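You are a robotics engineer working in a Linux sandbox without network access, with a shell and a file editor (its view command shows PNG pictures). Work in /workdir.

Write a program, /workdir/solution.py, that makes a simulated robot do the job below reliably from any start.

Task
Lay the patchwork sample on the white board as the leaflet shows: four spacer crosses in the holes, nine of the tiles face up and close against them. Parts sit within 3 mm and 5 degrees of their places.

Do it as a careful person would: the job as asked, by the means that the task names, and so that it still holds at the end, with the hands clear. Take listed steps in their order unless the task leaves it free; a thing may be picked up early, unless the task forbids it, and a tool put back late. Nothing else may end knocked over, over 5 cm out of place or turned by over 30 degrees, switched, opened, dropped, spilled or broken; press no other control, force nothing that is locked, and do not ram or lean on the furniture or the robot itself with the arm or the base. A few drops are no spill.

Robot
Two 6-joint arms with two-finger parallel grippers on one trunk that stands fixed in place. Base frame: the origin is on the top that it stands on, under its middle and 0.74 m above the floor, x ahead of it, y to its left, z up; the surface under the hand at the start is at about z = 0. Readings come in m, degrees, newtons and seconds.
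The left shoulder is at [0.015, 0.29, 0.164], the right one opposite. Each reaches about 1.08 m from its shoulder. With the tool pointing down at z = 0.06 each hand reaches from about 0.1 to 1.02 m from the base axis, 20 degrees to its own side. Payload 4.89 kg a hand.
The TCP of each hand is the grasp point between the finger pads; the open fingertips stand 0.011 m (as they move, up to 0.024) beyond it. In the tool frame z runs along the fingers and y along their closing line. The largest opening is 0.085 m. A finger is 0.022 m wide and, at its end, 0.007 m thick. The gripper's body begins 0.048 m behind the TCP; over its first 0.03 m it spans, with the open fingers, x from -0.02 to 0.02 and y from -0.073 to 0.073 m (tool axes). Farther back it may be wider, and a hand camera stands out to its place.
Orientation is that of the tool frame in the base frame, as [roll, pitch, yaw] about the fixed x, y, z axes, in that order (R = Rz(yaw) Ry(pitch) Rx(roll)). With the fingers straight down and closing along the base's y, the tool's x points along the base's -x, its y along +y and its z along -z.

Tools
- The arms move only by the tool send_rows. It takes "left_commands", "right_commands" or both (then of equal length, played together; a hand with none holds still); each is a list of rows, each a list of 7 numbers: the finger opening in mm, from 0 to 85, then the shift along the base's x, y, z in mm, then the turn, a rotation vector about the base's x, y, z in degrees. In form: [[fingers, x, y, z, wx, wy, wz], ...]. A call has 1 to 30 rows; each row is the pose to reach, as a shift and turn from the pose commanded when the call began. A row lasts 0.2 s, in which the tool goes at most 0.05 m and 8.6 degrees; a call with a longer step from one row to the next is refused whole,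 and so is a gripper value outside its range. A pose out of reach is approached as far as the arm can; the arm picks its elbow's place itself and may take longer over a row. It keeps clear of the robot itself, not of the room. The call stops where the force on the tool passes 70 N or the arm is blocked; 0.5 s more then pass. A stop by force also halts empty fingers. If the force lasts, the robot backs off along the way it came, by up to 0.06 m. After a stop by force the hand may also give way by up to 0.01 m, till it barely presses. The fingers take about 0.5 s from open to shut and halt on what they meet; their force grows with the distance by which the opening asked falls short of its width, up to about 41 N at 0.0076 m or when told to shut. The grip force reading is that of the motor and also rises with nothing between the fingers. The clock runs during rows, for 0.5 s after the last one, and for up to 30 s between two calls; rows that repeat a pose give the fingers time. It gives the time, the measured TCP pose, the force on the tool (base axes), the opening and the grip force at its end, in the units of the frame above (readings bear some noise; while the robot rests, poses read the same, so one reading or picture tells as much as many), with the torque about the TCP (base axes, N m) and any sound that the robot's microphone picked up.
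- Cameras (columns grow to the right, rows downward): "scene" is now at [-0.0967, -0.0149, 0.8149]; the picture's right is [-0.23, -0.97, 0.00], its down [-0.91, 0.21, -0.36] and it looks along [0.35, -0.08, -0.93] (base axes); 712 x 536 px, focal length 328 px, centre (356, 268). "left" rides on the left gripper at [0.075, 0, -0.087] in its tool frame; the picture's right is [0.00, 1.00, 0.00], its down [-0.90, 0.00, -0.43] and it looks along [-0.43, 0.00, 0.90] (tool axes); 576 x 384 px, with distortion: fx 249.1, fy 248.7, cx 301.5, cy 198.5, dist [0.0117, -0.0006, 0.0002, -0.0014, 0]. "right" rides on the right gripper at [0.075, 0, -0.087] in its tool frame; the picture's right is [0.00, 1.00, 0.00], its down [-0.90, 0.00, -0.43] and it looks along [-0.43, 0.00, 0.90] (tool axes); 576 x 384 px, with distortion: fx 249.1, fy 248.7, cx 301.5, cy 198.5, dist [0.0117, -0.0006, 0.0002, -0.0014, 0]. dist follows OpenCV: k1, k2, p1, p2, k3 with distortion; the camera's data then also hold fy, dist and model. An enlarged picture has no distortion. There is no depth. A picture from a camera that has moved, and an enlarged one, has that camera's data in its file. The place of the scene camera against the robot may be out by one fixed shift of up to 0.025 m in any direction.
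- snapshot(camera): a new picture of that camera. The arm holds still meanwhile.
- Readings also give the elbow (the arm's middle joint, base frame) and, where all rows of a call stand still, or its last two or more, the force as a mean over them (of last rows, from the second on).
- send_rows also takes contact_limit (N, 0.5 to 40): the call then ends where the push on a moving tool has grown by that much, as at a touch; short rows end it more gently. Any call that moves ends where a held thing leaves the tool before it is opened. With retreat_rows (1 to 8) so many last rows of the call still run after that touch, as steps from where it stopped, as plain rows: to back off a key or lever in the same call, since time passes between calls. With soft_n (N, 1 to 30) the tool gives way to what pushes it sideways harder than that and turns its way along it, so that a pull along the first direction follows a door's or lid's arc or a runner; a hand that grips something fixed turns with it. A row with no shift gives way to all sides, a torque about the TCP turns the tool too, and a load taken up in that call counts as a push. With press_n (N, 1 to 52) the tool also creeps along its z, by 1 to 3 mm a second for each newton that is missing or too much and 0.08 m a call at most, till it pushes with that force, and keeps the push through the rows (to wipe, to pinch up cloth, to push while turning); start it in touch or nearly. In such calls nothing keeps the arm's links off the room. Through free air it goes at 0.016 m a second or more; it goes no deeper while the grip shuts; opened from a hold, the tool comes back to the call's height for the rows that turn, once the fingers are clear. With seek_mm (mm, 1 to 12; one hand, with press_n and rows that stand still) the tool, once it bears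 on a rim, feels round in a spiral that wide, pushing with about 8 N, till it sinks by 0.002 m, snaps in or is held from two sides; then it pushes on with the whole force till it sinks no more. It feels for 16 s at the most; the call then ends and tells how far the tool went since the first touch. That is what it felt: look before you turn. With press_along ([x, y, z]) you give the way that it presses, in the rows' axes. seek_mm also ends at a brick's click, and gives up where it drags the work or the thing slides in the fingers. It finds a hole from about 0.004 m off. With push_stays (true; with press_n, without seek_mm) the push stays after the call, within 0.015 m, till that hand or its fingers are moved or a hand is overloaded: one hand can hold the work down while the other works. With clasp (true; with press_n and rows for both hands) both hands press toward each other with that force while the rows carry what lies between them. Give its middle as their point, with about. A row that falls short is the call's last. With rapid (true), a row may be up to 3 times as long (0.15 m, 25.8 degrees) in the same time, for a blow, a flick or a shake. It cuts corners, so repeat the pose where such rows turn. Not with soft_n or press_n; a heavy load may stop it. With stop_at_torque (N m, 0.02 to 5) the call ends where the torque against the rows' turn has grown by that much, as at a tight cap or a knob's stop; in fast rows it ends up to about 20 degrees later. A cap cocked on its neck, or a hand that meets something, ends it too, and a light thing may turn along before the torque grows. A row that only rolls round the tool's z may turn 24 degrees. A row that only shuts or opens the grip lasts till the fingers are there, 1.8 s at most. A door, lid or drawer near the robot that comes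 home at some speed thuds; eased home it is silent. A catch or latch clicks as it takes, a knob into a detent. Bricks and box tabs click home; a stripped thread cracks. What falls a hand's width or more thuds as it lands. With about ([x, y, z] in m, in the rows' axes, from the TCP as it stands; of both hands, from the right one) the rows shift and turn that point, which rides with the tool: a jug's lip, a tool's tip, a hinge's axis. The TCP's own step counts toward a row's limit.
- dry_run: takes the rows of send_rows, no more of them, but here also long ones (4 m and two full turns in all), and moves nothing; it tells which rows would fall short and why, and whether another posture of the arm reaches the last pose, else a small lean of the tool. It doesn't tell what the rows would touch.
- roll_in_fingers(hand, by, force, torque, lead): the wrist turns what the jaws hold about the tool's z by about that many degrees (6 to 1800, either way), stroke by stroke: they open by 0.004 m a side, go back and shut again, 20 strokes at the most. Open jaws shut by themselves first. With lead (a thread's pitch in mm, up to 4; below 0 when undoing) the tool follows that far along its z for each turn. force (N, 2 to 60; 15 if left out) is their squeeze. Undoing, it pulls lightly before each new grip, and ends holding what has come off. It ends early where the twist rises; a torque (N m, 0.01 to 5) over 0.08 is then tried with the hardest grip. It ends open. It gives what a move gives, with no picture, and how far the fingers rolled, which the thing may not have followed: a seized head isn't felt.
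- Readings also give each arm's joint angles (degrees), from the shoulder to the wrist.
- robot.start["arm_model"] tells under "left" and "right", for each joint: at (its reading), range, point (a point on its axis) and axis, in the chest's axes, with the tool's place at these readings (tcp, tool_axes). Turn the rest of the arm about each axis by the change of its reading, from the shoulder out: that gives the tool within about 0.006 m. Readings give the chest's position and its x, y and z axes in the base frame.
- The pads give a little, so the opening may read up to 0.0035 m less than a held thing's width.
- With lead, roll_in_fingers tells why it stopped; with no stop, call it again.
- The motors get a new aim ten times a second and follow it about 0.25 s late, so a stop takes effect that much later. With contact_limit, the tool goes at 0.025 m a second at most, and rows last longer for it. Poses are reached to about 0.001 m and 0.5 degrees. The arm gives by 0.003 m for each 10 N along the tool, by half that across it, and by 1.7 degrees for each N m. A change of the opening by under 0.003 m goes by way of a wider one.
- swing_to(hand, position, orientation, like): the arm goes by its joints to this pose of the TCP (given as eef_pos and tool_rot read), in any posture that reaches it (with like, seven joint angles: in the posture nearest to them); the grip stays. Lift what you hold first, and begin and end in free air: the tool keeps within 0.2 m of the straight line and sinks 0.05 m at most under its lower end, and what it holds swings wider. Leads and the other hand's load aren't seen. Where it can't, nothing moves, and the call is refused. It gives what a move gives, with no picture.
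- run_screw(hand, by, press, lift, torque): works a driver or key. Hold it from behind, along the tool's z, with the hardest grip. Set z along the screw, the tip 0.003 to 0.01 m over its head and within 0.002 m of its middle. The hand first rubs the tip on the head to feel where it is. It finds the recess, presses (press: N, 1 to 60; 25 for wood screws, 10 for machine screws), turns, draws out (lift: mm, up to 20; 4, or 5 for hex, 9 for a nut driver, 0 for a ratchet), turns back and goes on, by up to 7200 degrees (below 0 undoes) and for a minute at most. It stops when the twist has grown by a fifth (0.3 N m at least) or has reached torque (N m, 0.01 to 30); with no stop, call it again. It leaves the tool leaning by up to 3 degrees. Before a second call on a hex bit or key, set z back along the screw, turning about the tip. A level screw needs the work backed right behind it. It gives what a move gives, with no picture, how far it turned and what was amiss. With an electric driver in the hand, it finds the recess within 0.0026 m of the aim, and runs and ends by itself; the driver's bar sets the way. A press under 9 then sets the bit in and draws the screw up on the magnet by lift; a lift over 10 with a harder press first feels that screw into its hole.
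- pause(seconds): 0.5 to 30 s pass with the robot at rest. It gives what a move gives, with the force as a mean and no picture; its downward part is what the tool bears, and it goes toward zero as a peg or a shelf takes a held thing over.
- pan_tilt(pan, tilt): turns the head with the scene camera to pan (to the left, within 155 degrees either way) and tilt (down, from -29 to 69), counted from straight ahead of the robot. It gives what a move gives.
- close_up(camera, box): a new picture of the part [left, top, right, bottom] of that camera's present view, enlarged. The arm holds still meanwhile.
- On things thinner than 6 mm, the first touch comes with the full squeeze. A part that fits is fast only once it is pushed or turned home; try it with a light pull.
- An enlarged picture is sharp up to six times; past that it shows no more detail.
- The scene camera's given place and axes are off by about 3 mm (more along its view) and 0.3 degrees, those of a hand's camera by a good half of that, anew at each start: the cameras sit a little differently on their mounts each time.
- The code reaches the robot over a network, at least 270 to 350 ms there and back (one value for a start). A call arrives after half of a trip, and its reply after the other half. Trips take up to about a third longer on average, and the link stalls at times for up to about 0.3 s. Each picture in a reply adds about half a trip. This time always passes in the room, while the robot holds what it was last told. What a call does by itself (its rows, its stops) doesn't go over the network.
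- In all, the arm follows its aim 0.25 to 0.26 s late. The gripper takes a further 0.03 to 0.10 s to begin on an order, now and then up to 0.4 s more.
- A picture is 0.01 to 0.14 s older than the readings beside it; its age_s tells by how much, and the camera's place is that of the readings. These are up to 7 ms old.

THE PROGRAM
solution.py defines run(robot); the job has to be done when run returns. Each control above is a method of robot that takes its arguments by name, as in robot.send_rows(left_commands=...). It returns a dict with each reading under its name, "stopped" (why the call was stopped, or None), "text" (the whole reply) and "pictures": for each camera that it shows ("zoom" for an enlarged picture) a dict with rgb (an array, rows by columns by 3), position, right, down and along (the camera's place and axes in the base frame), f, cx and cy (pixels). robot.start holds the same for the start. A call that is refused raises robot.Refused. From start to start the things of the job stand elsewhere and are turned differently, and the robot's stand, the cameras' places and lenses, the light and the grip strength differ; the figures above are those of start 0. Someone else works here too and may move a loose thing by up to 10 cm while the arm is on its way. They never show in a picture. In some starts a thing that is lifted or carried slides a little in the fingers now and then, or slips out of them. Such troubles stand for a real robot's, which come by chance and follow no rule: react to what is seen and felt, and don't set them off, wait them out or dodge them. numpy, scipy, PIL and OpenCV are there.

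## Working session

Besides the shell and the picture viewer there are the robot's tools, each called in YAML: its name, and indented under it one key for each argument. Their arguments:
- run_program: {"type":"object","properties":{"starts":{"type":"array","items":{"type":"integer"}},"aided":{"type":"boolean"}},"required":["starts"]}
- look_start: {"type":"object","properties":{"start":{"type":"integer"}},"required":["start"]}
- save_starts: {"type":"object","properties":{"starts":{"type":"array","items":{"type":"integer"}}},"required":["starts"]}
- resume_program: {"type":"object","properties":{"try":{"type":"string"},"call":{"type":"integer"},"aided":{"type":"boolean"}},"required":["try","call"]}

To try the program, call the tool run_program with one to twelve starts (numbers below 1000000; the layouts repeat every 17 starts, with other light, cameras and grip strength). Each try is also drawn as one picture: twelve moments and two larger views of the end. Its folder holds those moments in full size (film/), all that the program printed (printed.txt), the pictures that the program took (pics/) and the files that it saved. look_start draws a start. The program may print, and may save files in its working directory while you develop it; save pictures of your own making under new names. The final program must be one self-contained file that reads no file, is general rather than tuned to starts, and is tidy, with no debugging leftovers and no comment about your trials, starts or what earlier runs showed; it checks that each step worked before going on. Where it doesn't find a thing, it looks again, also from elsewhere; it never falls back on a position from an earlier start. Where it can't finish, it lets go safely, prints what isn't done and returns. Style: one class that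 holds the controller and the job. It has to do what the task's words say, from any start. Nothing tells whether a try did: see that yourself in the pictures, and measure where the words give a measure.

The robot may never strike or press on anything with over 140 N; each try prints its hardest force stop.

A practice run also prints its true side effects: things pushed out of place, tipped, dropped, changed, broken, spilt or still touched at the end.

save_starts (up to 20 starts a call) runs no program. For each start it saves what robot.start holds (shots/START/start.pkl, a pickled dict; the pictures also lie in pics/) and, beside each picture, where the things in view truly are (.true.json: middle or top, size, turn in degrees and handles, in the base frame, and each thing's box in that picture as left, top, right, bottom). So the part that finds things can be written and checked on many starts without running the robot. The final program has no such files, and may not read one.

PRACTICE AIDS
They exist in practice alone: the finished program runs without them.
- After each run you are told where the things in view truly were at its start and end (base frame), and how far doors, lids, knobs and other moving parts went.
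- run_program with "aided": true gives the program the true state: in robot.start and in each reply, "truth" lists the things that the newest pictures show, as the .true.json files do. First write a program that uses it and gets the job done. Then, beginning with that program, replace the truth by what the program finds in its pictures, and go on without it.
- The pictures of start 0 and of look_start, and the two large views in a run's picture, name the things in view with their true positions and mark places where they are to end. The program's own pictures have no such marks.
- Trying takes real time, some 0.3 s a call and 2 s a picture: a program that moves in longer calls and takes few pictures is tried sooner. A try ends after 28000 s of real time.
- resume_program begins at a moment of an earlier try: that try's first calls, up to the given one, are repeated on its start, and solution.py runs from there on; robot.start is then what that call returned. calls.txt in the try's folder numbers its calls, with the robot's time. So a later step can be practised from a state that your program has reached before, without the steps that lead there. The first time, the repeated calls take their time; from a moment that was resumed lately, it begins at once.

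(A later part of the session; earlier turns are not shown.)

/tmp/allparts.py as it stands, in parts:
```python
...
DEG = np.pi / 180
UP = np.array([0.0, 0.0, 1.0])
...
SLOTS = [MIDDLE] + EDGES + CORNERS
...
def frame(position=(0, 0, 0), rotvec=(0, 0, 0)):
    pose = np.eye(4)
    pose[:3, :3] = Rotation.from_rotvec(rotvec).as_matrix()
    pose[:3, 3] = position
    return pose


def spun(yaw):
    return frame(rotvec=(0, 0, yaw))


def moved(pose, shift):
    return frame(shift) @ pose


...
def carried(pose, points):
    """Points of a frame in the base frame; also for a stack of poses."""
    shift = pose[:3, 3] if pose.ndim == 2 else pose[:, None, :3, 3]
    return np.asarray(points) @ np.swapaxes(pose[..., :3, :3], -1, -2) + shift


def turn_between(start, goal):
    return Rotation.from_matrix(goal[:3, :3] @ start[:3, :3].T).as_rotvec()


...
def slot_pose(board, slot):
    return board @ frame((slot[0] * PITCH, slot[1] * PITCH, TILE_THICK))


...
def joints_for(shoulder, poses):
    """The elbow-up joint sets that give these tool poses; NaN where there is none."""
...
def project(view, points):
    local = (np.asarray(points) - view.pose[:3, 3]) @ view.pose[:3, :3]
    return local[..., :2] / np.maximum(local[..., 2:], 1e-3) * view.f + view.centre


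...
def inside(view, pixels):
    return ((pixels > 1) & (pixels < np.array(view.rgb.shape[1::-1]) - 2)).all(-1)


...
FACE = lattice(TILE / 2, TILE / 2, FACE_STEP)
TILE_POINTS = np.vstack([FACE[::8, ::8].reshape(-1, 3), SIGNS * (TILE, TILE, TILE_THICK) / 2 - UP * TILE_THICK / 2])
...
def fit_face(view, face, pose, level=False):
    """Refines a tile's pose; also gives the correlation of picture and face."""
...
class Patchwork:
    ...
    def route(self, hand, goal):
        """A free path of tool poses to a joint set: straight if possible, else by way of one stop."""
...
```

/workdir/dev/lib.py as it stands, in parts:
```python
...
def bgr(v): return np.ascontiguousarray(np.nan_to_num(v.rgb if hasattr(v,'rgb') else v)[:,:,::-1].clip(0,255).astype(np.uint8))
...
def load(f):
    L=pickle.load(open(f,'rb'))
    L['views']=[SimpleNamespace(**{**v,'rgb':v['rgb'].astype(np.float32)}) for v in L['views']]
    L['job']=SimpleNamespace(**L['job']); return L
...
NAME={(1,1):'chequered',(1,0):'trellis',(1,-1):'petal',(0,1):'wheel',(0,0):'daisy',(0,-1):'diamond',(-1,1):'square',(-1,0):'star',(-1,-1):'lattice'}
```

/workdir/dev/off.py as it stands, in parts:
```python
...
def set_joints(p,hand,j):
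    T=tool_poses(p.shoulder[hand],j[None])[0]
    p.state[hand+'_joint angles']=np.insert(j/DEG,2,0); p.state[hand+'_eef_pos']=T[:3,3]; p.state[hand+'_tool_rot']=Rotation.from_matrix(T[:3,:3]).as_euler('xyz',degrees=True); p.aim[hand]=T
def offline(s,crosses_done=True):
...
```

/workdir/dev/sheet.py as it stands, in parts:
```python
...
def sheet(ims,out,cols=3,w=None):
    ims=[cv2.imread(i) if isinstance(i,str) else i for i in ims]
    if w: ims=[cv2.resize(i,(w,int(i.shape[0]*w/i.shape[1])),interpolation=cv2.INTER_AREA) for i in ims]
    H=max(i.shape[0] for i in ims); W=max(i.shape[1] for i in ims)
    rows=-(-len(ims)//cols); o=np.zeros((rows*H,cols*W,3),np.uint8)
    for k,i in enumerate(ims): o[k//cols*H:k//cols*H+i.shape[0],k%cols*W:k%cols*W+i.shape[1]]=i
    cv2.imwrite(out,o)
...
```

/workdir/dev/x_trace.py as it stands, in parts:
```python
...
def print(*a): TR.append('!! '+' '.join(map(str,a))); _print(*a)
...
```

View /workdir/view/a.png

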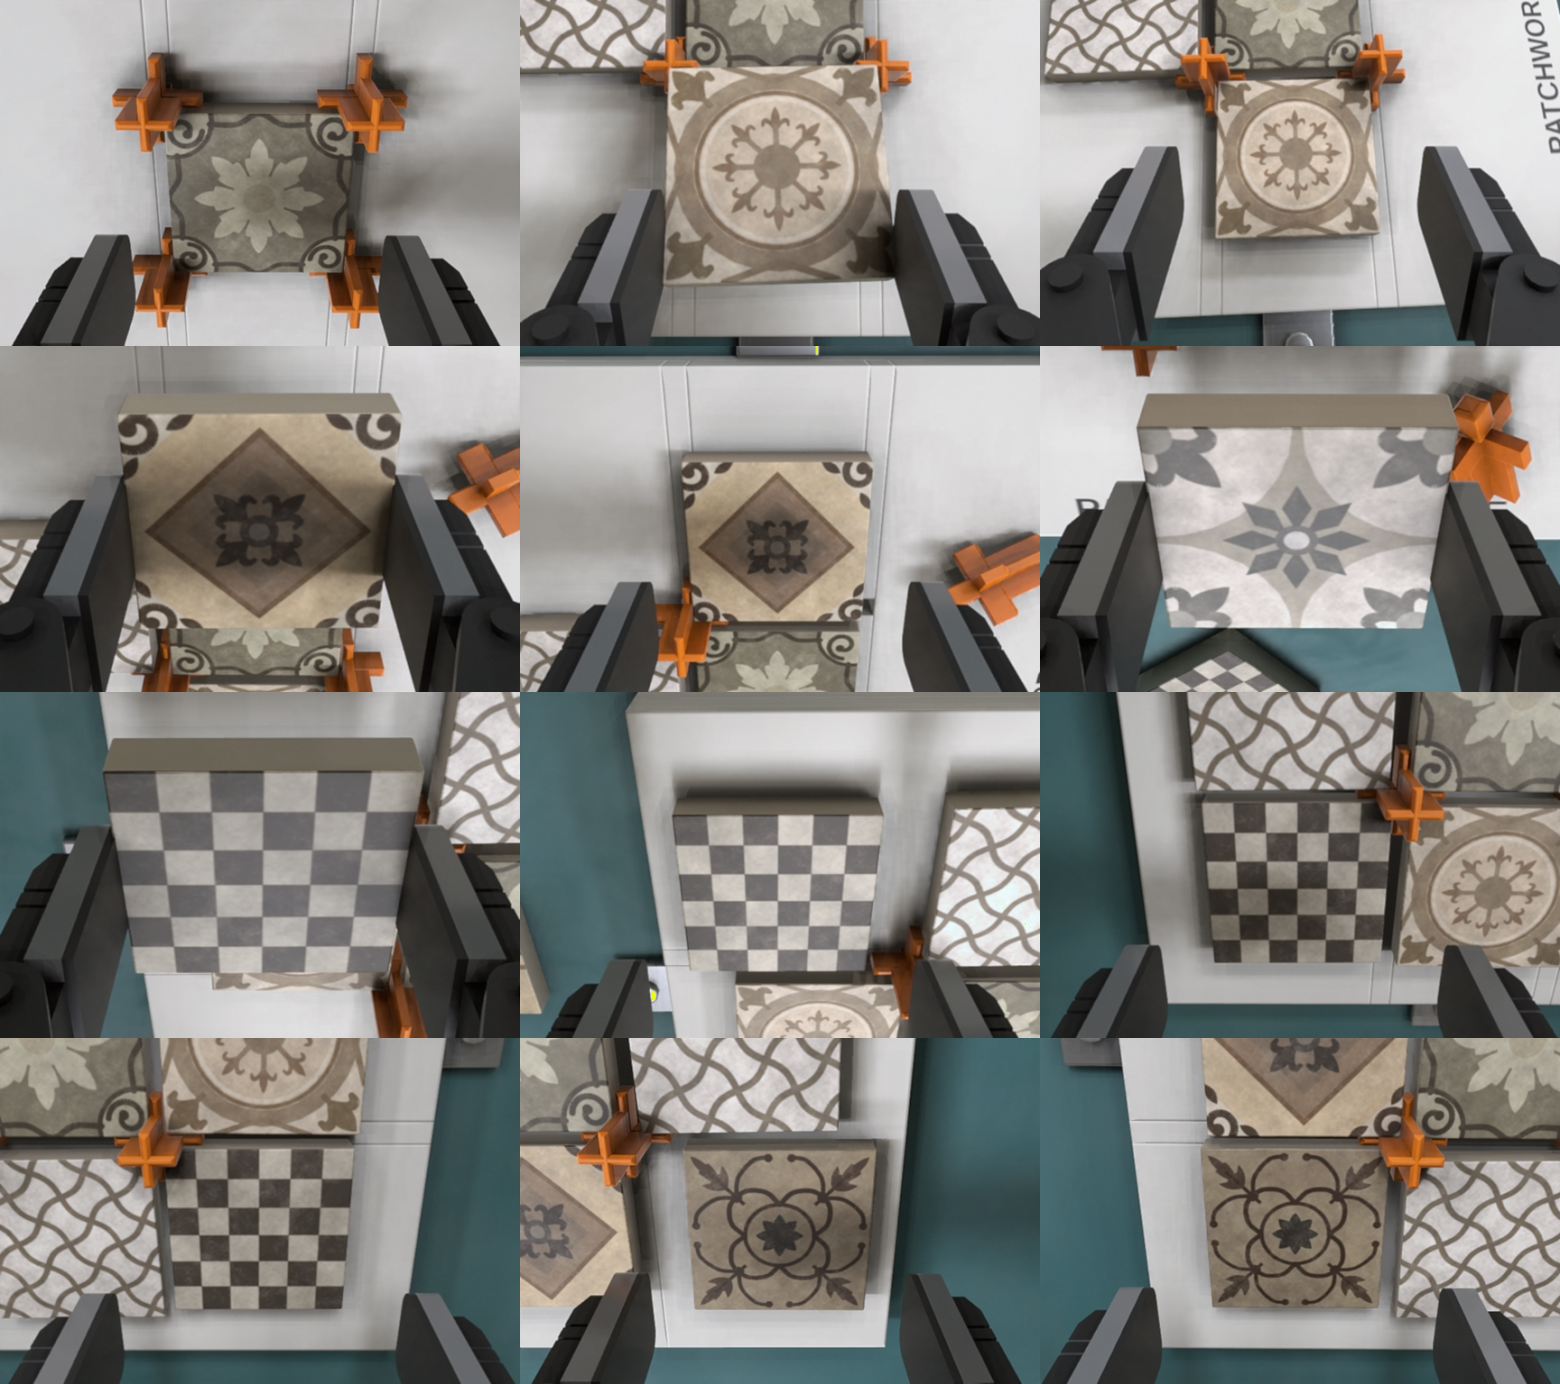

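```bash
cd /workdir && sed -n 115,134p runs/012_start0/calls.txt | tr '\n' ';'; echo; grep -n "#12[0-9]\|TEXT" runs/012_start0/trace.txt | cut -c1-200; ls runs/012_start0/film; cut -c1-200 runs/012_start3/trace.txt | grep -v "settle" | head -70
```

```text
115 241.5 s close_up;116 246.1 s send_rows;117 249.6 s send_rows;118 251.0 s pause;119 251.3 s close_up;120 253.9 s send_rows;121 257.4 s send_rows;122 259.3 s send_rows;123 262.0 s send_rows;124 264.6 s send_rows;125 266.9 s send_rows;126 272.1 s send_rows;127 272.5 s close_up;128 273.1 s close_up;129 276.5 s close_up;130 280.3 s close_up;131 282.6 s close_up;132 284.7 s close_up;133 287.1 s close_up;134 291.5 s send_rows;
19: 259.3 #122 settle [0.2, 0.2, -0.4] [0.2, -0.1, 0.3]
00_0s.png
01_47s.png
02_93s.png
03_132s.png
04_215s.png
05_340s.png
06_521s.png
07_676s.png
08_837s.png
09_983s.png
10_1215s.png
11_1460s.png
 108.3 #52 calibrate board [320.0, -0.1] -0.02 gains [[0.92, 0.98, 1.12], [0.95, 0.99, 1.07], [0.91, 0.97, 1.15]]
 113.9 #60 survey tiles 9 crosses [([351.4, -221.0, 9.2], (78.7)), ([485.8, -233.3, 17.5], (0.0)), ([352.0, -268.7, 9.2], (78.7)), ([418.8, -326.4, 26.5], (0.0))] misfits [((-1, 1), [-4.9, -373.2, 18.
 113.9 #60 plan cross at [367.0, -228.3, 12.6] right park 55 lean 54.0 open 0.032 free 1.3 cost 12.9 goal [28.0, 28.0, -9.0] cpu 0.4
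 143.2 #65 see v24 cross [367.2, -228.8, 12.6] tilt 78.7 change [0.2, -0.5, -0.0] [-0.0, -0.0, 0.2]
 166.4 #75 see_held v25 [1.5, 0.2, -1.1] [-0.4, 2.0, 0.7] gap 0.0117
 185.0 #85 creep F6 n8  went 0.1 at [333.4, 12.3, 59.3] force [-0.23, -0.26, 5.54] 
 189.4 #86 creep F8 n4 {'seek_mm': 2} went 8.3 at [331.3, 11.9, 51.0] force [0.21, -0.51, 6.05] stopped in row 4 (right hand): it sank and bears again, or is held from two sides; the commanded pose is
 189.4 #86 lower True off [-1.6, -1.4, 0.2] [-0.4, 0.0, -0.3]
 195.4 #90 see v26 cross [347.5, 28.0, 9.0] tilt 0.0 change [-0.6, 0.1, 0.0] [0.0, 0.0, -0.2]
 195.4 #90 plan cross at [367.9, -262.4, 12.6] right park 55 lean 0.0 open 0.032 free 23.9 cost 5.2 goal [-61.3, -58.6, 12.6] cpu 0.5
 204.5 #94 see v27 cross [368.2, -263.6, 12.6] tilt 78.7 change [0.3, -1.2, -0.0] [-0.0, -0.0, 0.3]
 231.3 #107 see_held v28 [-1.7, -0.7, 0.7] [-0.1, -0.3, 0.3] gap 0.0117
 242.9 #115 lower True off [0.3, 0.1, -1.2] [-0.1, 0.0, -0.3]
 248.6 #119 see v29 cross [257.8, -59.7, 30.6] tilt 78.7 change [-0.9, -1.1, 0.0] [-0.0, 0.0, 0.5]
 248.6 #119 plan cross at [257.8, -59.7, 30.6] left park 55 lean 54.0 open 0.032 free 7.7 cost 11.6 goal [28.0, -28.0, -9.0] cpu 0.2
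 264.1 #124 see v30 cross [258.0, -58.9, 30.6] tilt 78.7 change [0.1, 0.8, -0.0] [-0.0, -0.0, -0.0]
 288.7 #135 see_held v31 [-1.8, -1.0, -2.8] [0.1, -8.0, 1.0] gap 0.0113
 294.8 #140 see_held v32 [57.1, -0.4, -68.8] [-0.7, 26.0, -0.7] gap 0.0113
!! Trouble with the far right cross: the cross has slid too far in the fingers.
 307.9 #145 send NOT REACHED left {'contact_limit': 5} stopped in row 10 (left hand): the force on the tool changed by as much as was asked; the commanded pose now lies on the row's line, as far along
 317.4 #155 survey tiles 9 crosses [([347.5, 28.0, 26.5], (0.0)), ([250.8, -72.9, 19.2], (78.7)), ([485.9, -233.3, 17.5], (0.0)), ([418.8, -326.4, 26.5], (0.0))] misfits [((-1, 1), [-4.9, -373.2, 18.0
 317.4 #155 plan cross at [261.8, -59.7, 22.6] right park 55 lean 0.0 open 0.032 free -2.5 cost 31.5 goal [-61.0, -58.8, 12.6] cpu 0.6
 343.2 #159 see v40 cross [258.3, -59.5, 30.6] tilt 78.7 change [-3.5, 0.3, 8.0] [-0.0, 0.0, 0.3]
 343.2 #159 plan cross at [258.3, -59.5, 30.6] right park 55 lean 0.0 open 0.032 free 31.5 cost 5.3 goal [-61.1, -58.8, 12.6] cpu 0.6
 348.8 #162 see v41 cross [258.3, -59.7, 30.6] tilt 78.7 change [-0.0, -0.2, 0.0] [0.0, -0.0, 0.1]
 373.6 #175 see_held v42 [-1.6, -0.5, 1.2] [0.0, -0.5, 0.1] gap 0.0118
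 390.9 #186 lower True off [0.1, 0.1, -1.6] [-0.1, 0.1, 0.3]
 396.3 #190 see v43 cross [257.9, -59.7, 30.6] tilt 78.7 change [-1.0, -0.9, 0.0] [0.0, 0.0, 0.6]
 396.3 #190 plan cross at [257.9, -59.7, 30.6] right park 55 lean 0.0 open 0.032 free 31.5 cost 5.3 goal [-61.2, -58.7, 12.6] cpu 0.6
 404.0 #194 see v44 cross [258.2, -59.5, 30.6] tilt 78.7 change [0.3, 0.2, 0.0] [0.0, 0.0, -0.0]
 423.1 #204 see_held v45 [-1.0, -0.4, 0.8] [-0.1, -0.6, 0.7] gap 0.0114
 438.1 #214 lower True off [0.1, 0.7, -1.2] [-0.1, -0.1, -0.0]
 443.6 #218 see v46 cross [257.9, -58.6, 30.6] tilt 78.7 change [-0.9, 0.1, 0.0] [-0.0, -0.0, 0.2]
 443.6 #218 plan cross at [257.9, -58.6, 30.6] right park 55 lean 0.0 open 0.032 free 31.5 cost 5.3 goal [-61.2, -58.6, 12.6] cpu 0.6
 451.4 #222 see v47 cross [257.8, -58.6, 30.6] tilt 78.7 change [-0.1, 0.0, 0.0] [0.0, 0.0, 0.1]
 473.2 #233 see_held v48 [-1.2, 0.2, 0.8] [0.1, -1.2, -0.5] gap 0.0115
 486.9 #242 lower True off [0.2, 0.1, -1.5] [0.1, -0.2, -0.1]
 492.8 #246 see v49 cross [258.4, -59.5, 30.6] tilt 78.7 change [-0.4, -0.9, 0.0] [0.0, -0.0, -0.4]
!! Trouble with the far right cross: the cross does not sit squarely in its hole.
 501.2 #255 survey tiles 9 crosses [([347.5, 28.0, 26.5], (0.0)), ([250.7, -73.1, 19.2], (78.7)), ([485.8, -233.3, 17.5], (0.0)), ([418.8, -326.4, 26.5], (0.0))] misfits [((-1, 1), [-4.9, -373.2, 18.0
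 501.2 #255 plan cross at [261.7, -59.9, 22.6] left park 55 lean 54.0 open 0.032 free -3.1 cost 40.6 goal [28.0, -28.0, -9.0] cpu 0.3
 526.1 #259 see v57 cross [258.6, -58.9, 30.6] tilt 78.7 change [-3.1, 1.0, 8.0] [0.0, -0.0, 0.4]
 526.1 #259 plan cross at [258.6, -58.9, 30.6] left park 55 lean 54.0 open 0.032 free 7.7 cost 13.6 goal [28.0, -28.0, -9.0] cpu 0.3
 531.0 #262 see v58 cross [258.3, -58.9, 30.6] tilt 78.7 change [-0.3, -0.0, -0.0] [0.0, 0.0, -0.1]
 552.7 #272 see_held v59 [13.2, -0.2, -24.7] [0.1, -6.4, 0.2] gap 0.0117
!! Trouble with the far right cross: the cross has slid too far in the fingers.
 563.6 #276 send NOT REACHED left {'contact_limit': 5} stopped in row 10 (left hand): the force on the tool changed by as much as was asked; the commanded pose now lies on the row's line, as far along
 573.2 #286 survey tiles 9 crosses [([347.5, 28.0, 26.5], (0.0)), ([251.2, -72.3, 19.2], (78.7)), ([485.8, -233.3, 17.5], (0.0)), ([418.8, -326.4, 26.5], (0.0))] misfits [((-1, 1), [-4.9, -373.2, 18.0
 573.2 #286 plan cross at [262.0, -59.0, 22.6] left park 55 lean 0.0 open 0.032 free -2.5 cost 31.9 goal [-85.3, 82.8, 12.6] cpu 0.7
 599.9 #290 see v67 cross [258.7, -58.5, 30.6] tilt 78.7 change [-3.4, 0.5, 8.0] [0.0, -0.0, 0.4]
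 599.9 #290 plan cross at [258.7, -58.5, 30.6] left park 55 lean 54.0 open 0.032 free 25.1 cost 13.7 goal [28.0, -28.0, -9.0] cpu 0.3
 606.7 #293 see v68 cross [258.5, -58.7, 30.6] tilt 78.7 change [-0.1, -0.2, 0.0] [-0.0, -0.0, 0.0]
 627.5 #302 see_held v69 [-0.4, 0.7, 3.2] [-0.6, 4.3, -0.5] gap 0.0116
 633.2 #307 see_held v70 [0.4, 0.0, -1.1] [-0.4, -0.8, 0.1] gap 0.0116
 653.8 #319 creep F6 n7  went 0.3 at [365.0, -11.1, 58.7] force [-1.22, -1.02, 5.57] 
 657.7 #320 creep F8 n4 {'seek_mm': 2} went 7.1 at [365.0, -12.5, 51.6] force [-1.41, -1.16, 5.73] stopped in row 4 (left hand): it sank and bears again, or is held from two sides; the commanded pose 
 657.7 #320 lower True off [-0.4, -0.6, -0.3] [1.3, -0.3, -0.3]
 663.2 #324 see v71 cross [348.3, -27.9, 9.0] tilt 0.0 change [0.2, 0.2, 0.0] [0.0, 0.0, 0.2]
 663.2 #324 plan cross at [485.8, -233.3, -0.0] right park 55 lean 0.0 open 0.032 free 13.2 cost 2.0 goal [-28.0, 28.0, -9.0] cpu 0.6
 679.5 #329 see v72 cross [487.0, -234.0, -0.0] tilt 0.0 change [1.1, -0.7, 0.0] [0.0, 0.0, 0.3]
 704.3 #340 see_held v73 [-0.2, 0.2, 0.3] [-0.2, -1.1, 0.1] gap 0.0114
 717.4 #348 lower True off [0.0, 0.2, -0.3] [0.2, 0.2, -0.0]
 723.0 #352 see v74 cross [292.2, 28.1, 9.0] tilt 0.0 change [0.1, 0.1, 0.0] [0.0, 0.0, 0.3]
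 723.0 #352 plan cross at [418.8, -326.4, 9.0] right park 55 lean 0.0 open 0.032 free 14.0 cost 0.8 goal [-28.0, -28.0, -9.0] cpu 0.6
 732.8 #356 see v75 cross [420.1, -327.7, 9.0] tilt 0.0 change [1.3, -1.4, 0.0] [0.0, 0.0, 0.7]
 754.1 #366 see_held v76 [0.0, -0.1, 0.4] [-0.1, -0.8, -0.1] gap 0.0115
 767.3 #374 lower True off [0.3, -0.1, -0.2] [0.1, 0.1, 0.3]
 772.8 #378 see v77 cross [292.3, -28.0, 9.0] tilt 0.0 change [0.3, 0.1, -0.0] [0.0, 0.0, 0.4]
 772.8 #378 plan middle tile at [370.2, 257.6, 10.0] left park 55 lean 0.0 open 0.064 free 6.2 cost 1.5 goal [0.0, 0.0, 10.0] cpu 1.2
 788.7 #383 see v78 middle tile [369.1, 257.2, 10.0] tilt 0.0 change [-1.1, -0.3, -0.0] [0.0, 0.0, 0.1]
```

```bash
cd /workdir && cat > dev/hist.py <<'E'
from lib import *
L=load(f'/workdir/runs/{sys.argv[1]}/log.pkl'); J=L['job']
for i,v in enumerate(L['views']):
    if i<int(sys.argv[2]) or (v.camera=='scene' and v.by[-1]!='look_round'): continue
    out=[]
    for k in SLOTS:
        S=slot_pose(J.board,k); px=project(v,carried(S,FACE[::20,::20]))
        if inside(v,px).mean()<.3: continue
        pose,sc=fit_face(v,J.faces[k],S,level=True)
        pose,sc=fit_face(v,J.faces[k],pose,level=True)
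        if sc>.4: out.append(f"{NAME[k][:5]}({(pose-S)[0,3]*1e3:.1f},{(pose-S)[1,3]*1e3:.1f},{turn_between(S,pose)[2]/DEG:.1f}|{sc:.1f})")
    if out: print(i,v.t,v.camera[0],' '.join(out))
E
python3 dev/hist.py 012_start0 44; echo; python3 dev/hist.py 012_start3 78; grep -v "settle" runs/012_start3/trace.txt | cut -c1-170 | tail -n +71 | grep -v "see \|plan"
```

```text
46 475.3 l daisy(0.3,-0.1,0.2|0.8)
49 524.0 l daisy(0.3,-0.3,0.2|0.6) trell(0.3,-0.8,-0.2|1.0)
51 559.0 r daisy(0.5,0.9,-0.9|0.5)
52 565.2 r trell(3.0,0.1,0.7|0.7)
53 590.5 r daisy(0.6,0.5,-0.4|0.6) trell(2.6,0.1,0.7|0.7) wheel(-0.4,0.6,-0.5|0.9)
56 644.6 r daisy(0.6,0.5,-0.3|0.6) diamo(0.4,0.7,0.0|1.0)
59 701.2 r daisy(0.6,0.5,-0.3|0.5) star(0.3,0.4,-0.2|0.9)
61 737.7 r trell(2.5,-0.2,0.6|0.5)
62 759.0 r trell(2.5,0.2,0.6|0.7) wheel(-0.5,0.8,-0.5|0.6) chequ(0.6,-3.9,-0.3|0.7)
63 786.7 r daisy(0.7,0.2,-0.2|0.5) trell(2.7,-0.2,0.6|0.7) wheel(-0.3,0.4,-0.6|0.8) chequ(0.9,-0.7,0.3|1.0)
64 810.5 r daisy(0.1,0.4,-0.8|0.5) trell(2.5,-0.2,0.7|0.9) wheel(-0.5,0.5,-0.5|0.7) chequ(-0.6,-0.5,0.1|1.0)
66 851.2 l diamo(0.4,0.5,-0.7|0.5)
67 872.2 l trell(2.1,-0.1,0.8|0.6) diamo(-0.1,0.6,0.0|0.5)
68 901.5 l daisy(-0.1,-0.2,0.9|0.5) trell(2.3,0.1,0.7|0.8) diamo(0.0,0.5,0.2|0.7) petal(-0.8,-1.5,0.2|1.0)
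69 927.1 l daisy(-0.1,0.2,-0.2|0.5) trell(2.3,0.4,0.3|0.7) diamo(-0.0,0.6,0.1|0.7) petal(-0.5,1.1,0.7|0.9)
71 952.6 l wheel(-0.5,0.8,-0.3|0.5) star(0.2,0.0,-0.4|0.5)
72 976.2 l wheel(-1.6,4.6,5.3|0.6) star(0.1,0.2,-0.2|0.6)
73 1014.5 l daisy(0.3,0.1,-0.7|0.4) wheel(-1.2,4.3,4.4|0.7) star(0.1,-0.1,-0.1|0.7) squar(1.1,0.6,0.0|0.9)
75 1040.5 l star(0.0,-0.0,0.0|0.5)
76 1084.5 l star(-0.2,-0.1,0.0|0.5)
77 1143.0 l star(-0.5,-0.2,0.4|0.5)
78 1177.2 l star(-0.2,0.2,-0.1|0.5)
79 1209.2 l diamo(0.0,0.6,0.1|0.6) star(-0.4,0.6,-0.6|0.7)
80 1247.9 r diamo(0.1,0.7,0.5|0.4)
81 1271.6 r diamo(0.2,0.7,0.1|0.5) latti(-2.1,0.7,0.4|0.9)
82 1289.7 s daisy(0.4,0.5,-0.4|0.9) trell(2.7,0.6,0.2|1.0) wheel(-1.1,4.7,3.9|1.0) diamo(0.4,0.7,0.1|1.0) star(-3.2,4.1,-9.8|1.0) chequ(-0.3,-0.1,0.2|1.0) petal(-0.1,1.2,0.7|0.9) squar(0.4,3.3,-2.1|1.0) latti(-1.7,0.5,0.4|1.0)
89 1289.7 s daisy(0.4,0.5,-0.4|0.9) trell(2.7,0.6,0.2|1.0) wheel(-1.1,4.7,3.9|1.0) diamo(0.4,0.7,0.1|1.0) star(-3.2,4.1,-9.8|1.0) chequ(-0.3,-0.1,0.2|1.0) petal(-0.1,1.2,0.7|0.9) squar(0.4,3.3,-2.1|1.0) latti(-1.7,0.5,0.4|1.0)
96 1289.7 s daisy(0.4,0.5,-0.4|0.9) trell(2.7,0.6,0.2|1.0) wheel(-1.1,4.7,3.9|1.0) diamo(0.4,0.7,0.1|1.0) star(-3.2,4.1,-9.8|1.0) chequ(-0.3,-0.1,0.2|1.0) petal(-0.1,1.2,0.7|0.9) squar(0.4,3.3,-2.1|1.0) latti(-1.7,0.5,0.4|1.0)
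103 1289.7 s daisy(0.4,0.5,-0.4|0.9) trell(2.7,0.6,0.2|1.0) wheel(-1.1,4.7,3.9|1.0) diamo(0.4,0.7,0.1|1.0) star(-3.2,4.1,-9.8|1.0) chequ(-0.3,-0.1,0.2|1.0) petal(-0.1,1.2,0.7|0.9) squar(0.4,3.3,-2.1|1.0) latti(-1.7,0.5,0.4|1.0)
110 1289.7 s daisy(0.4,0.5,-0.4|0.9) trell(2.7,0.6,0.2|1.0) wheel(-1.1,4.7,3.9|1.0) diamo(0.4,0.7,0.1|1.0) star(-3.2,4.1,-9.8|1.0) chequ(-0.3,-0.1,0.2|1.0) petal(-0.1,1.2,0.7|0.9) squar(0.4,3.3,-2.1|1.0) latti(-1.7,0.5,0.4|1.0)
117 1289.7 s daisy(0.4,0.5,-0.4|0.9) trell(2.7,0.6,0.2|1.0) wheel(-1.1,4.7,3.9|1.0) diamo(0.4,0.7,0.1|1.0) star(-3.2,4.1,-9.8|1.0) chequ(-0.3,-0.1,0.2|1.0) petal(-0.1,1.2,0.7|0.9) squar(0.4,3.3,-2.1|1.0) latti(-1.7,0.5,0.4|1.0)

80 829.4 l daisy(0.1,0.1,0.1|0.9)
83 879.4 l daisy(0.1,-0.1,0.1|0.6) trell(0.6,0.3,0.1|1.0)
86 935.7 l daisy(-0.0,-0.2,-0.0|0.6) trell(0.5,0.1,0.1|0.6) wheel(0.2,-0.3,-0.2|0.9)
89 985.5 l daisy(0.1,-0.3,0.0|0.6) diamo(0.5,-0.5,-0.2|0.9)
91 1020.5 l trell(1.0,0.3,0.1|0.5)
92 1045.3 l daisy(0.1,0.0,0.2|0.5) star(-0.5,-0.4,0.0|0.9)
94 1074.2 l trell(0.6,0.6,0.3|0.5)
95 1097.2 l trell(1.5,0.8,1.9|0.7) wheel(0.2,0.2,0.1|0.6) chequ(1.1,-4.5,0.0|0.7)
96 1125.9 l daisy(0.1,-0.2,-0.2|0.5) trell(1.4,0.7,2.0|0.7) wheel(0.2,-0.0,0.1|0.8) chequ(1.6,-0.8,0.2|1.0)
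97 1151.6 l daisy(-0.3,-0.1,-0.1|0.5) trell(1.4,0.6,2.0|0.8) wheel(-0.3,0.1,-0.2|0.6) chequ(-1.0,-0.6,0.1|1.0)
99 1176.8 l trell(1.7,0.7,2.0|0.5)
100 1198.2 l trell(1.5,0.8,1.9|0.6) diamo(0.6,-0.2,-0.3|0.6)
101 1227.2 l daisy(-0.1,-0.4,0.6|0.5) trell(1.6,0.7,1.8|0.7) diamo(0.7,-0.5,-0.1|0.7) petal(0.7,0.9,0.3|0.9)
103 1259.0 l wheel(-0.1,0.4,-0.0|0.4) star(-0.3,-0.5,-0.1|0.5)
104 1287.3 l wheel(0.1,-0.0,-0.5|0.6) star(-0.3,-0.8,-0.1|0.6)
105 1316.3 l daisy(-0.3,-0.3,0.2|0.4) wheel(-0.3,0.0,-0.1|0.6) star(-0.7,-0.7,0.0|0.7) squar(0.5,0.9,0.1|1.0)
106 1344.2 l wheel(-0.1,0.2,-0.0|0.7) star(-0.6,-0.6,-0.1|0.6) squar(0.5,-0.8,0.1|0.9)
108 1373.4 l diamo(0.5,0.0,1.4|0.5)
109 1394.4 l diamo(0.7,-0.2,-0.7|0.5) star(-0.6,-0.8,0.2|0.6)
110 1422.9 l daisy(0.1,-0.2,0.1|0.4) diamo(0.6,-0.5,0.1|0.6) star(-0.3,-0.7,0.0|0.7) latti(1.2,-2.2,0.1|1.0)
111 1449.3 l daisy(0.2,-0.5,0.3|0.5) diamo(0.8,-0.8,-0.2|0.7) star(-0.3,-1.0,0.0|0.6) latti(0.9,0.0,-0.1|1.0)
112 1454.9 s daisy(0.0,-0.1,0.1|0.9) trell(1.6,0.8,1.7|1.0) wheel(0.2,0.1,-0.2|0.9) diamo(0.4,-0.3,-0.3|0.9) star(-0.5,-0.5,-0.0|1.0) chequ(-0.5,-0.6,0.0|1.0) petal(0.6,1.0,0.2|1.0) squar(0.8,-0.7,-0.0|1.0) latti(0.6,0.4,-0.2|1.0)
 806.5 #392 see_held v79 [-0.1, 0.4, 0.0] [0.0, -0.0, 0.2] gap 0.0518
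 823.8 #401 lower True off [0.0, -0.3, 0.1] [-0.0, 0.1, 0.1]
 856.7 #419 see_held v82 [0.1, 0.4, -0.1] [0.1, -0.1, -0.0] gap 0.0521
 873.9 #428 lower True off [0.3, -0.0, 0.3] [-0.1, 0.0, 0.1]
 912.6 #448 see_held v85 [0.3, 0.4, -0.1] [-0.2, -0.1, -0.2] gap 0.0521
 930.0 #457 lower True off [0.2, -0.3, 0.1] [0.1, 0.2, -0.1]
 963.1 #475 see_held v88 [-0.0, 0.2, -0.2] [0.2, -0.1, -0.1] gap 0.052
 980.2 #484 lower True off [0.4, -0.3, 0.3] [0.1, -0.1, -0.3]
1020.5 #504 see_held v91 [0.1, 0.6, -0.0] [-0.3, -0.2, -0.7] gap 0.0522
1039.8 #514 lower True off [-0.2, -0.6, -0.0] [-0.1, -0.2, 0.2]
1074.2 #533 see_held v94 [0.0, 0.3, -0.0] [0.1, -0.2, -0.1] gap 0.0516
1091.7 #542 lower True off [-0.1, 0.0, 0.1] [0.0, -0.2, -0.1]
1125.9 #561 push far left tile axis 1 -> [1.6, -0.8, 0.0] 0.2
1151.6 #575 push far left tile axis 0 -> [-1.0, -0.6, 0.0] 0.1
1176.8 #588 see_held v99 [0.2, -0.1, -0.2] [0.1, -0.1, 0.0] gap 0.0522
1192.7 #596 lower True off [-0.4, 0.4, 0.1] [-0.1, -0.1, -0.1]
1227.2 #615 push far right tile axis 1 -> [0.7, -0.9, 0.0] 0.3
1259.0 #631 see_held v103 [-0.1, 0.6, 0.5] [-0.1, -0.3, -0.0] gap 0.0522
1281.8 #643 lower True off [0.4, -0.0, -0.5] [0.0, -0.1, 0.1]
1316.3 #662 push near left tile axis 0 -> [-0.5, 0.9, 0.0] 0.1
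1344.2 #677 push near left tile axis 1 -> [-0.5, -0.8, 0.0] 0.1
1373.4 #691 see_held v108 [-0.3, 0.5, -0.1] [-0.1, -0.0, -0.0] gap 0.0518
1388.9 #699 lower True off [0.4, -1.1, 0.1] [-0.1, -0.1, 0.2]
1422.9 #718 push near right tile axis 0 -> [-1.2, 2.2, 0.0] 0.1
1449.3 #732 push near right tile axis 1 -> [-0.9, -0.0, 0.0] 0.1
1454.9 #740 survey tiles 9 crosses [([347.5, 28.0, 26.5], (0.0)), ([348.3, -27.9, 26.5], (0.0)), ([292.2, 28.1, 26.5], (0.0)), ([292.3, -28.0, 26.5], (0.0))] misfits [((0
```

```bash
cd /workdir && cat > /tmp/a.py <<'E'
import sys; sys.path.insert(0,'/workdir/dev')
from off import *
L=load('/workdir/runs/012_start0/log.pkl'); J=L['job']
p=offline(0); a=L['views'][50].tool; b=L['views'][51].tool
set_joints(p,'right',joints_for(p.shoulder['right'],a[None])[0])
tile=frame((.1038,-.3068,.01))@spun(20.8*DEG); g=np.linalg.inv(moved(tile,UP*.058))@a
path=p.route('right',joints_for(p.shoulder['right'],b[None])[0])
P=carried(path@np.linalg.inv(g),TILE_POINTS); k=P[...,2].argmin(1)
print((P[np.arange(len(P)),k][::25]*1000).round())
L=load('/workdir/runs/012_start3/log.pkl')
sheet([bgr(L['views'][i]) for i in (24,25,28,30,31,32,58,59,69)],'/workdir/view/a.png',3,w=560)
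E
python3 /tmp/a.py
```

```text
[[  70. -292.   58.]
 [ 105. -318.   58.]
 [ 122. -295.   57.]
 [ 139. -272.   57.]
 [ 156. -249.   57.]
 [ 173. -227.   56.]
 [ 190. -204.   56.]
 [ 208. -181.   56.]
 [ 225. -159.   56.]
 [ 242. -136.   56.]
 [ 257.  -61.   56.]
 [ 276.  -38.   56.]]
```

View /workdir/view/a.png

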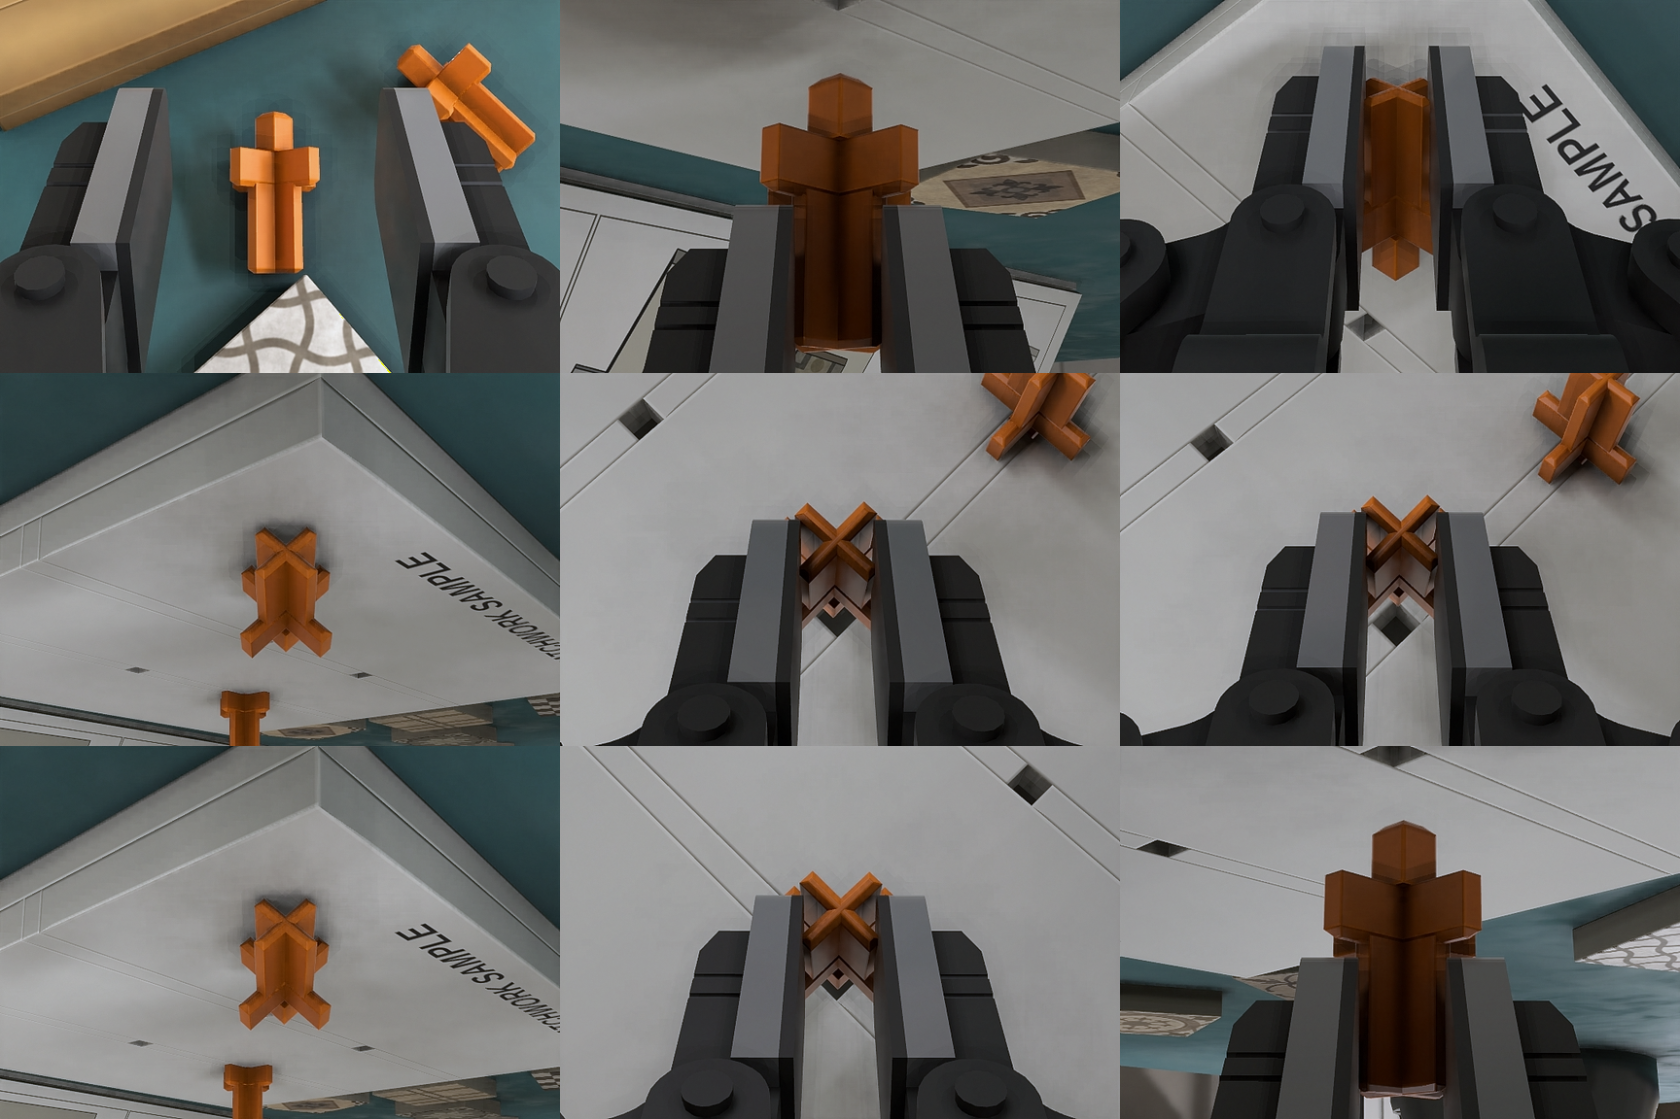

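```bash
cd /workdir && sed -n 253,269p runs/012_start0/calls.txt | tr '\n' ';'; grep -n "#26[0-9]" runs/012_start0/trace.txt | cut -c1-150
cat > dev/x_exp4.py <<'E'
import pickle
def run(robot):
    st=robot.start
    print(st['time_s'],st['right_eef_pos'],st['right_tool_rot'],st['right_finger_gap'])
    robot.snapshot(camera='right')
    robot.close_up(camera='scene',box=[300,150,560,345])
    r=robot.pause(seconds=4); print(r['text'])
    robot.snapshot(camera='right')
E
cp dev/x_exp4.py solution.py
```

```text
253 524.3 s close_up;254 530.3 s send_rows;255 532.6 s send_rows;256 537.2 s send_rows;257 538.6 s pause;258 538.9 s close_up;259 540.6 s send_rows;260 544.1 s send_rows;261 546.0 s send_rows;262 548.9 s send_rows;263 550.9 s send_rows;264 555.1 s send_rows;265 556.4 s send_rows;266 557.6 s send_rows;267 559.0 s pause;268 559.4 s close_up;269 561.4 s send_rows;52: 546.0 #261 settle [-0.2, 0.2, -0.1] [-0.2, 0.1, -0.2]
53: 559.0 #268 see_held v51 [-2.5, -0.3, 5.5] [2.3, -14.6, -0.4] gap 0.0519
```

resume_program:
  try: "012_start0"
  call: 263

```text
start 0: the program ran to its end; ended at 558 s after 4 calls; force stops 0; side effects: tb wheel is still touched; picture: runs/013_start0/film.png
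truly, at the start (base frame, m): spacer cross middle [0.417, -0.238, 0.018], turned -27.0 degrees; spacer cross middle [0.45, -0.354, 0.027], turned -86.0 degrees; spacer cross middle [0.452, -0.399, 0.027], turned -86.0 degrees; spacer cross middle [0.35, -0.385, 0.018], turned 10.0 degrees; daisy tile middle [0.306, 0.268, 0.005], turned -77.0 degrees; trellis tile middle [0.281, -0.304, 0.005], turned 172.0 degrees; star tile middle [0.129, 0.28, 0.005], turned 76.0 degrees; diamond tile middle [0.42, 0.073, 0.005], turned -85.0 degrees; chequered tile middle [0.115, -0.076, 0.005], turned -140.0 degrees; petal tile middle [0.192, -0.268, 0.005], turned 136.0 degrees; lattice tile middle [0.429, 0.202, 0.005], turned 65.0 degrees; leaflet middle [0.6, 0.088, 0.133], turned -94.0 degrees; pattern card middle [0.62, -0.301, 0.111], turned -69.0 degrees; spacer stand middle [0.451, -0.376, 0.009], turned -86.0 degrees; striped tile middle [0.34, 0.08, 0.005], turned -90.0 degrees; cube pattern tile middle [0.25, 0.17, 0.005], turned -90.0 degrees
truly, at the end (base frame, m): spacer cross middle [0.348, -0.072, 0.027], turned 0.0 degrees; spacer cross middle [0.348, -0.128, 0.027], turned -1.0 degrees; spacer cross middle [0.292, -0.128, 0.027], turned -90.0 degrees; spacer cross middle [0.292, -0.072, 0.027], turned 180.0 degrees; daisy tile middle [0.32, -0.1, 0.023], turned -180.0 degrees; trellis tile middle [0.376, -0.101, 0.023], turned -90.0 degrees; star tile middle [0.129, 0.28, 0.005], turned 76.0 degrees; wheel tile middle [0.106, -0.301, 0.054], turned -64.0 degrees; diamond tile middle [0.42, 0.073, 0.005], turned -85.0 degrees; chequered tile middle [0.115, -0.076, 0.005], turned -140.0 degrees; petal tile middle [0.192, -0.268, 0.005], turned 136.0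 degrees; square pattern tile middle [0.272, -0.417, 0.005], turned -18.0 degrees; lattice tile middle [0.429, 0.202, 0.005], turned 65.0 degrees; spacer stand middle [0.451, -0.376, 0.009], turned -86.0 degrees; striped tile middle [0.34, 0.08, 0.005], turned -90.0 degrees
550.9 [0.0972, -0.2837, 0.0857] [-178.9, -29.5, -69.3] 0.0526
time_s: 556.8
left_eef_pos: [0.028, 0.2319, 0.6538]
left_tool_rot: [180.0, 0.1, 125.3]
left_wrist_force: [-0.1, 0.0, 0.2]
left_mean force: [-0.09, 0.16, -0.06]
left_ft_torque: [-0.02, 0.03, 0.01]
left_finger_gap: 0.0584
left_grasp_force: 0.1
left_joint angles: [55.0, -22.4, 0.0, 52.6, 30.3, 90.0, 0.3]
left_elbow: [-0.0374, 0.5505, 0.5541]
right_eef_pos: [0.0973, -0.2839, 0.0858]
right_tool_rot: [-179.0, -29.7, -69.3]
right_wrist_force: [6.1, 8.5, -0.6]
right_mean force: [6.98, 8.72, -0.9]
right_ft_torque: [0.39, -0.27, 0.28]
right_finger_gap: 0.0526
right_grasp_force: 39.2
right_joint angles: [59.2, -32.4, 0.0, 152.2, 101.0, 113.5, -47.8]
right_elbow: [-0.0648, -0.6126, 0.5257]
chest position: [0.0001, -0.0001, 0.1641]
chest axes: [[1.0, 0.0, 0.0], [0.0, 1.0, 0.0], [0.0, 0.0, 1.0]]
head pan, tilt: [0.0, 68.8]
```

```bash
cd /workdir; ls runs/013_start0/pics | tail -8; python3 - <<'E'
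import sys,glob; sys.path.insert(0,'/workdir/dev')
from lib import *
f=sorted(glob.glob('/workdir/runs/013_start0/pics/*.png'))[-3:]
sheet([cv2.imread(x) for x in f]+[cv2.imread(sorted(glob.glob('/workdir/runs/013_start0/film/*.png'))[-1])],'/workdir/view/a.png',2,w=760)
E
```

```text
311_right.json
311_right.png
312_zoom.json
312_zoom.png
314_right.json
314_right.png
```

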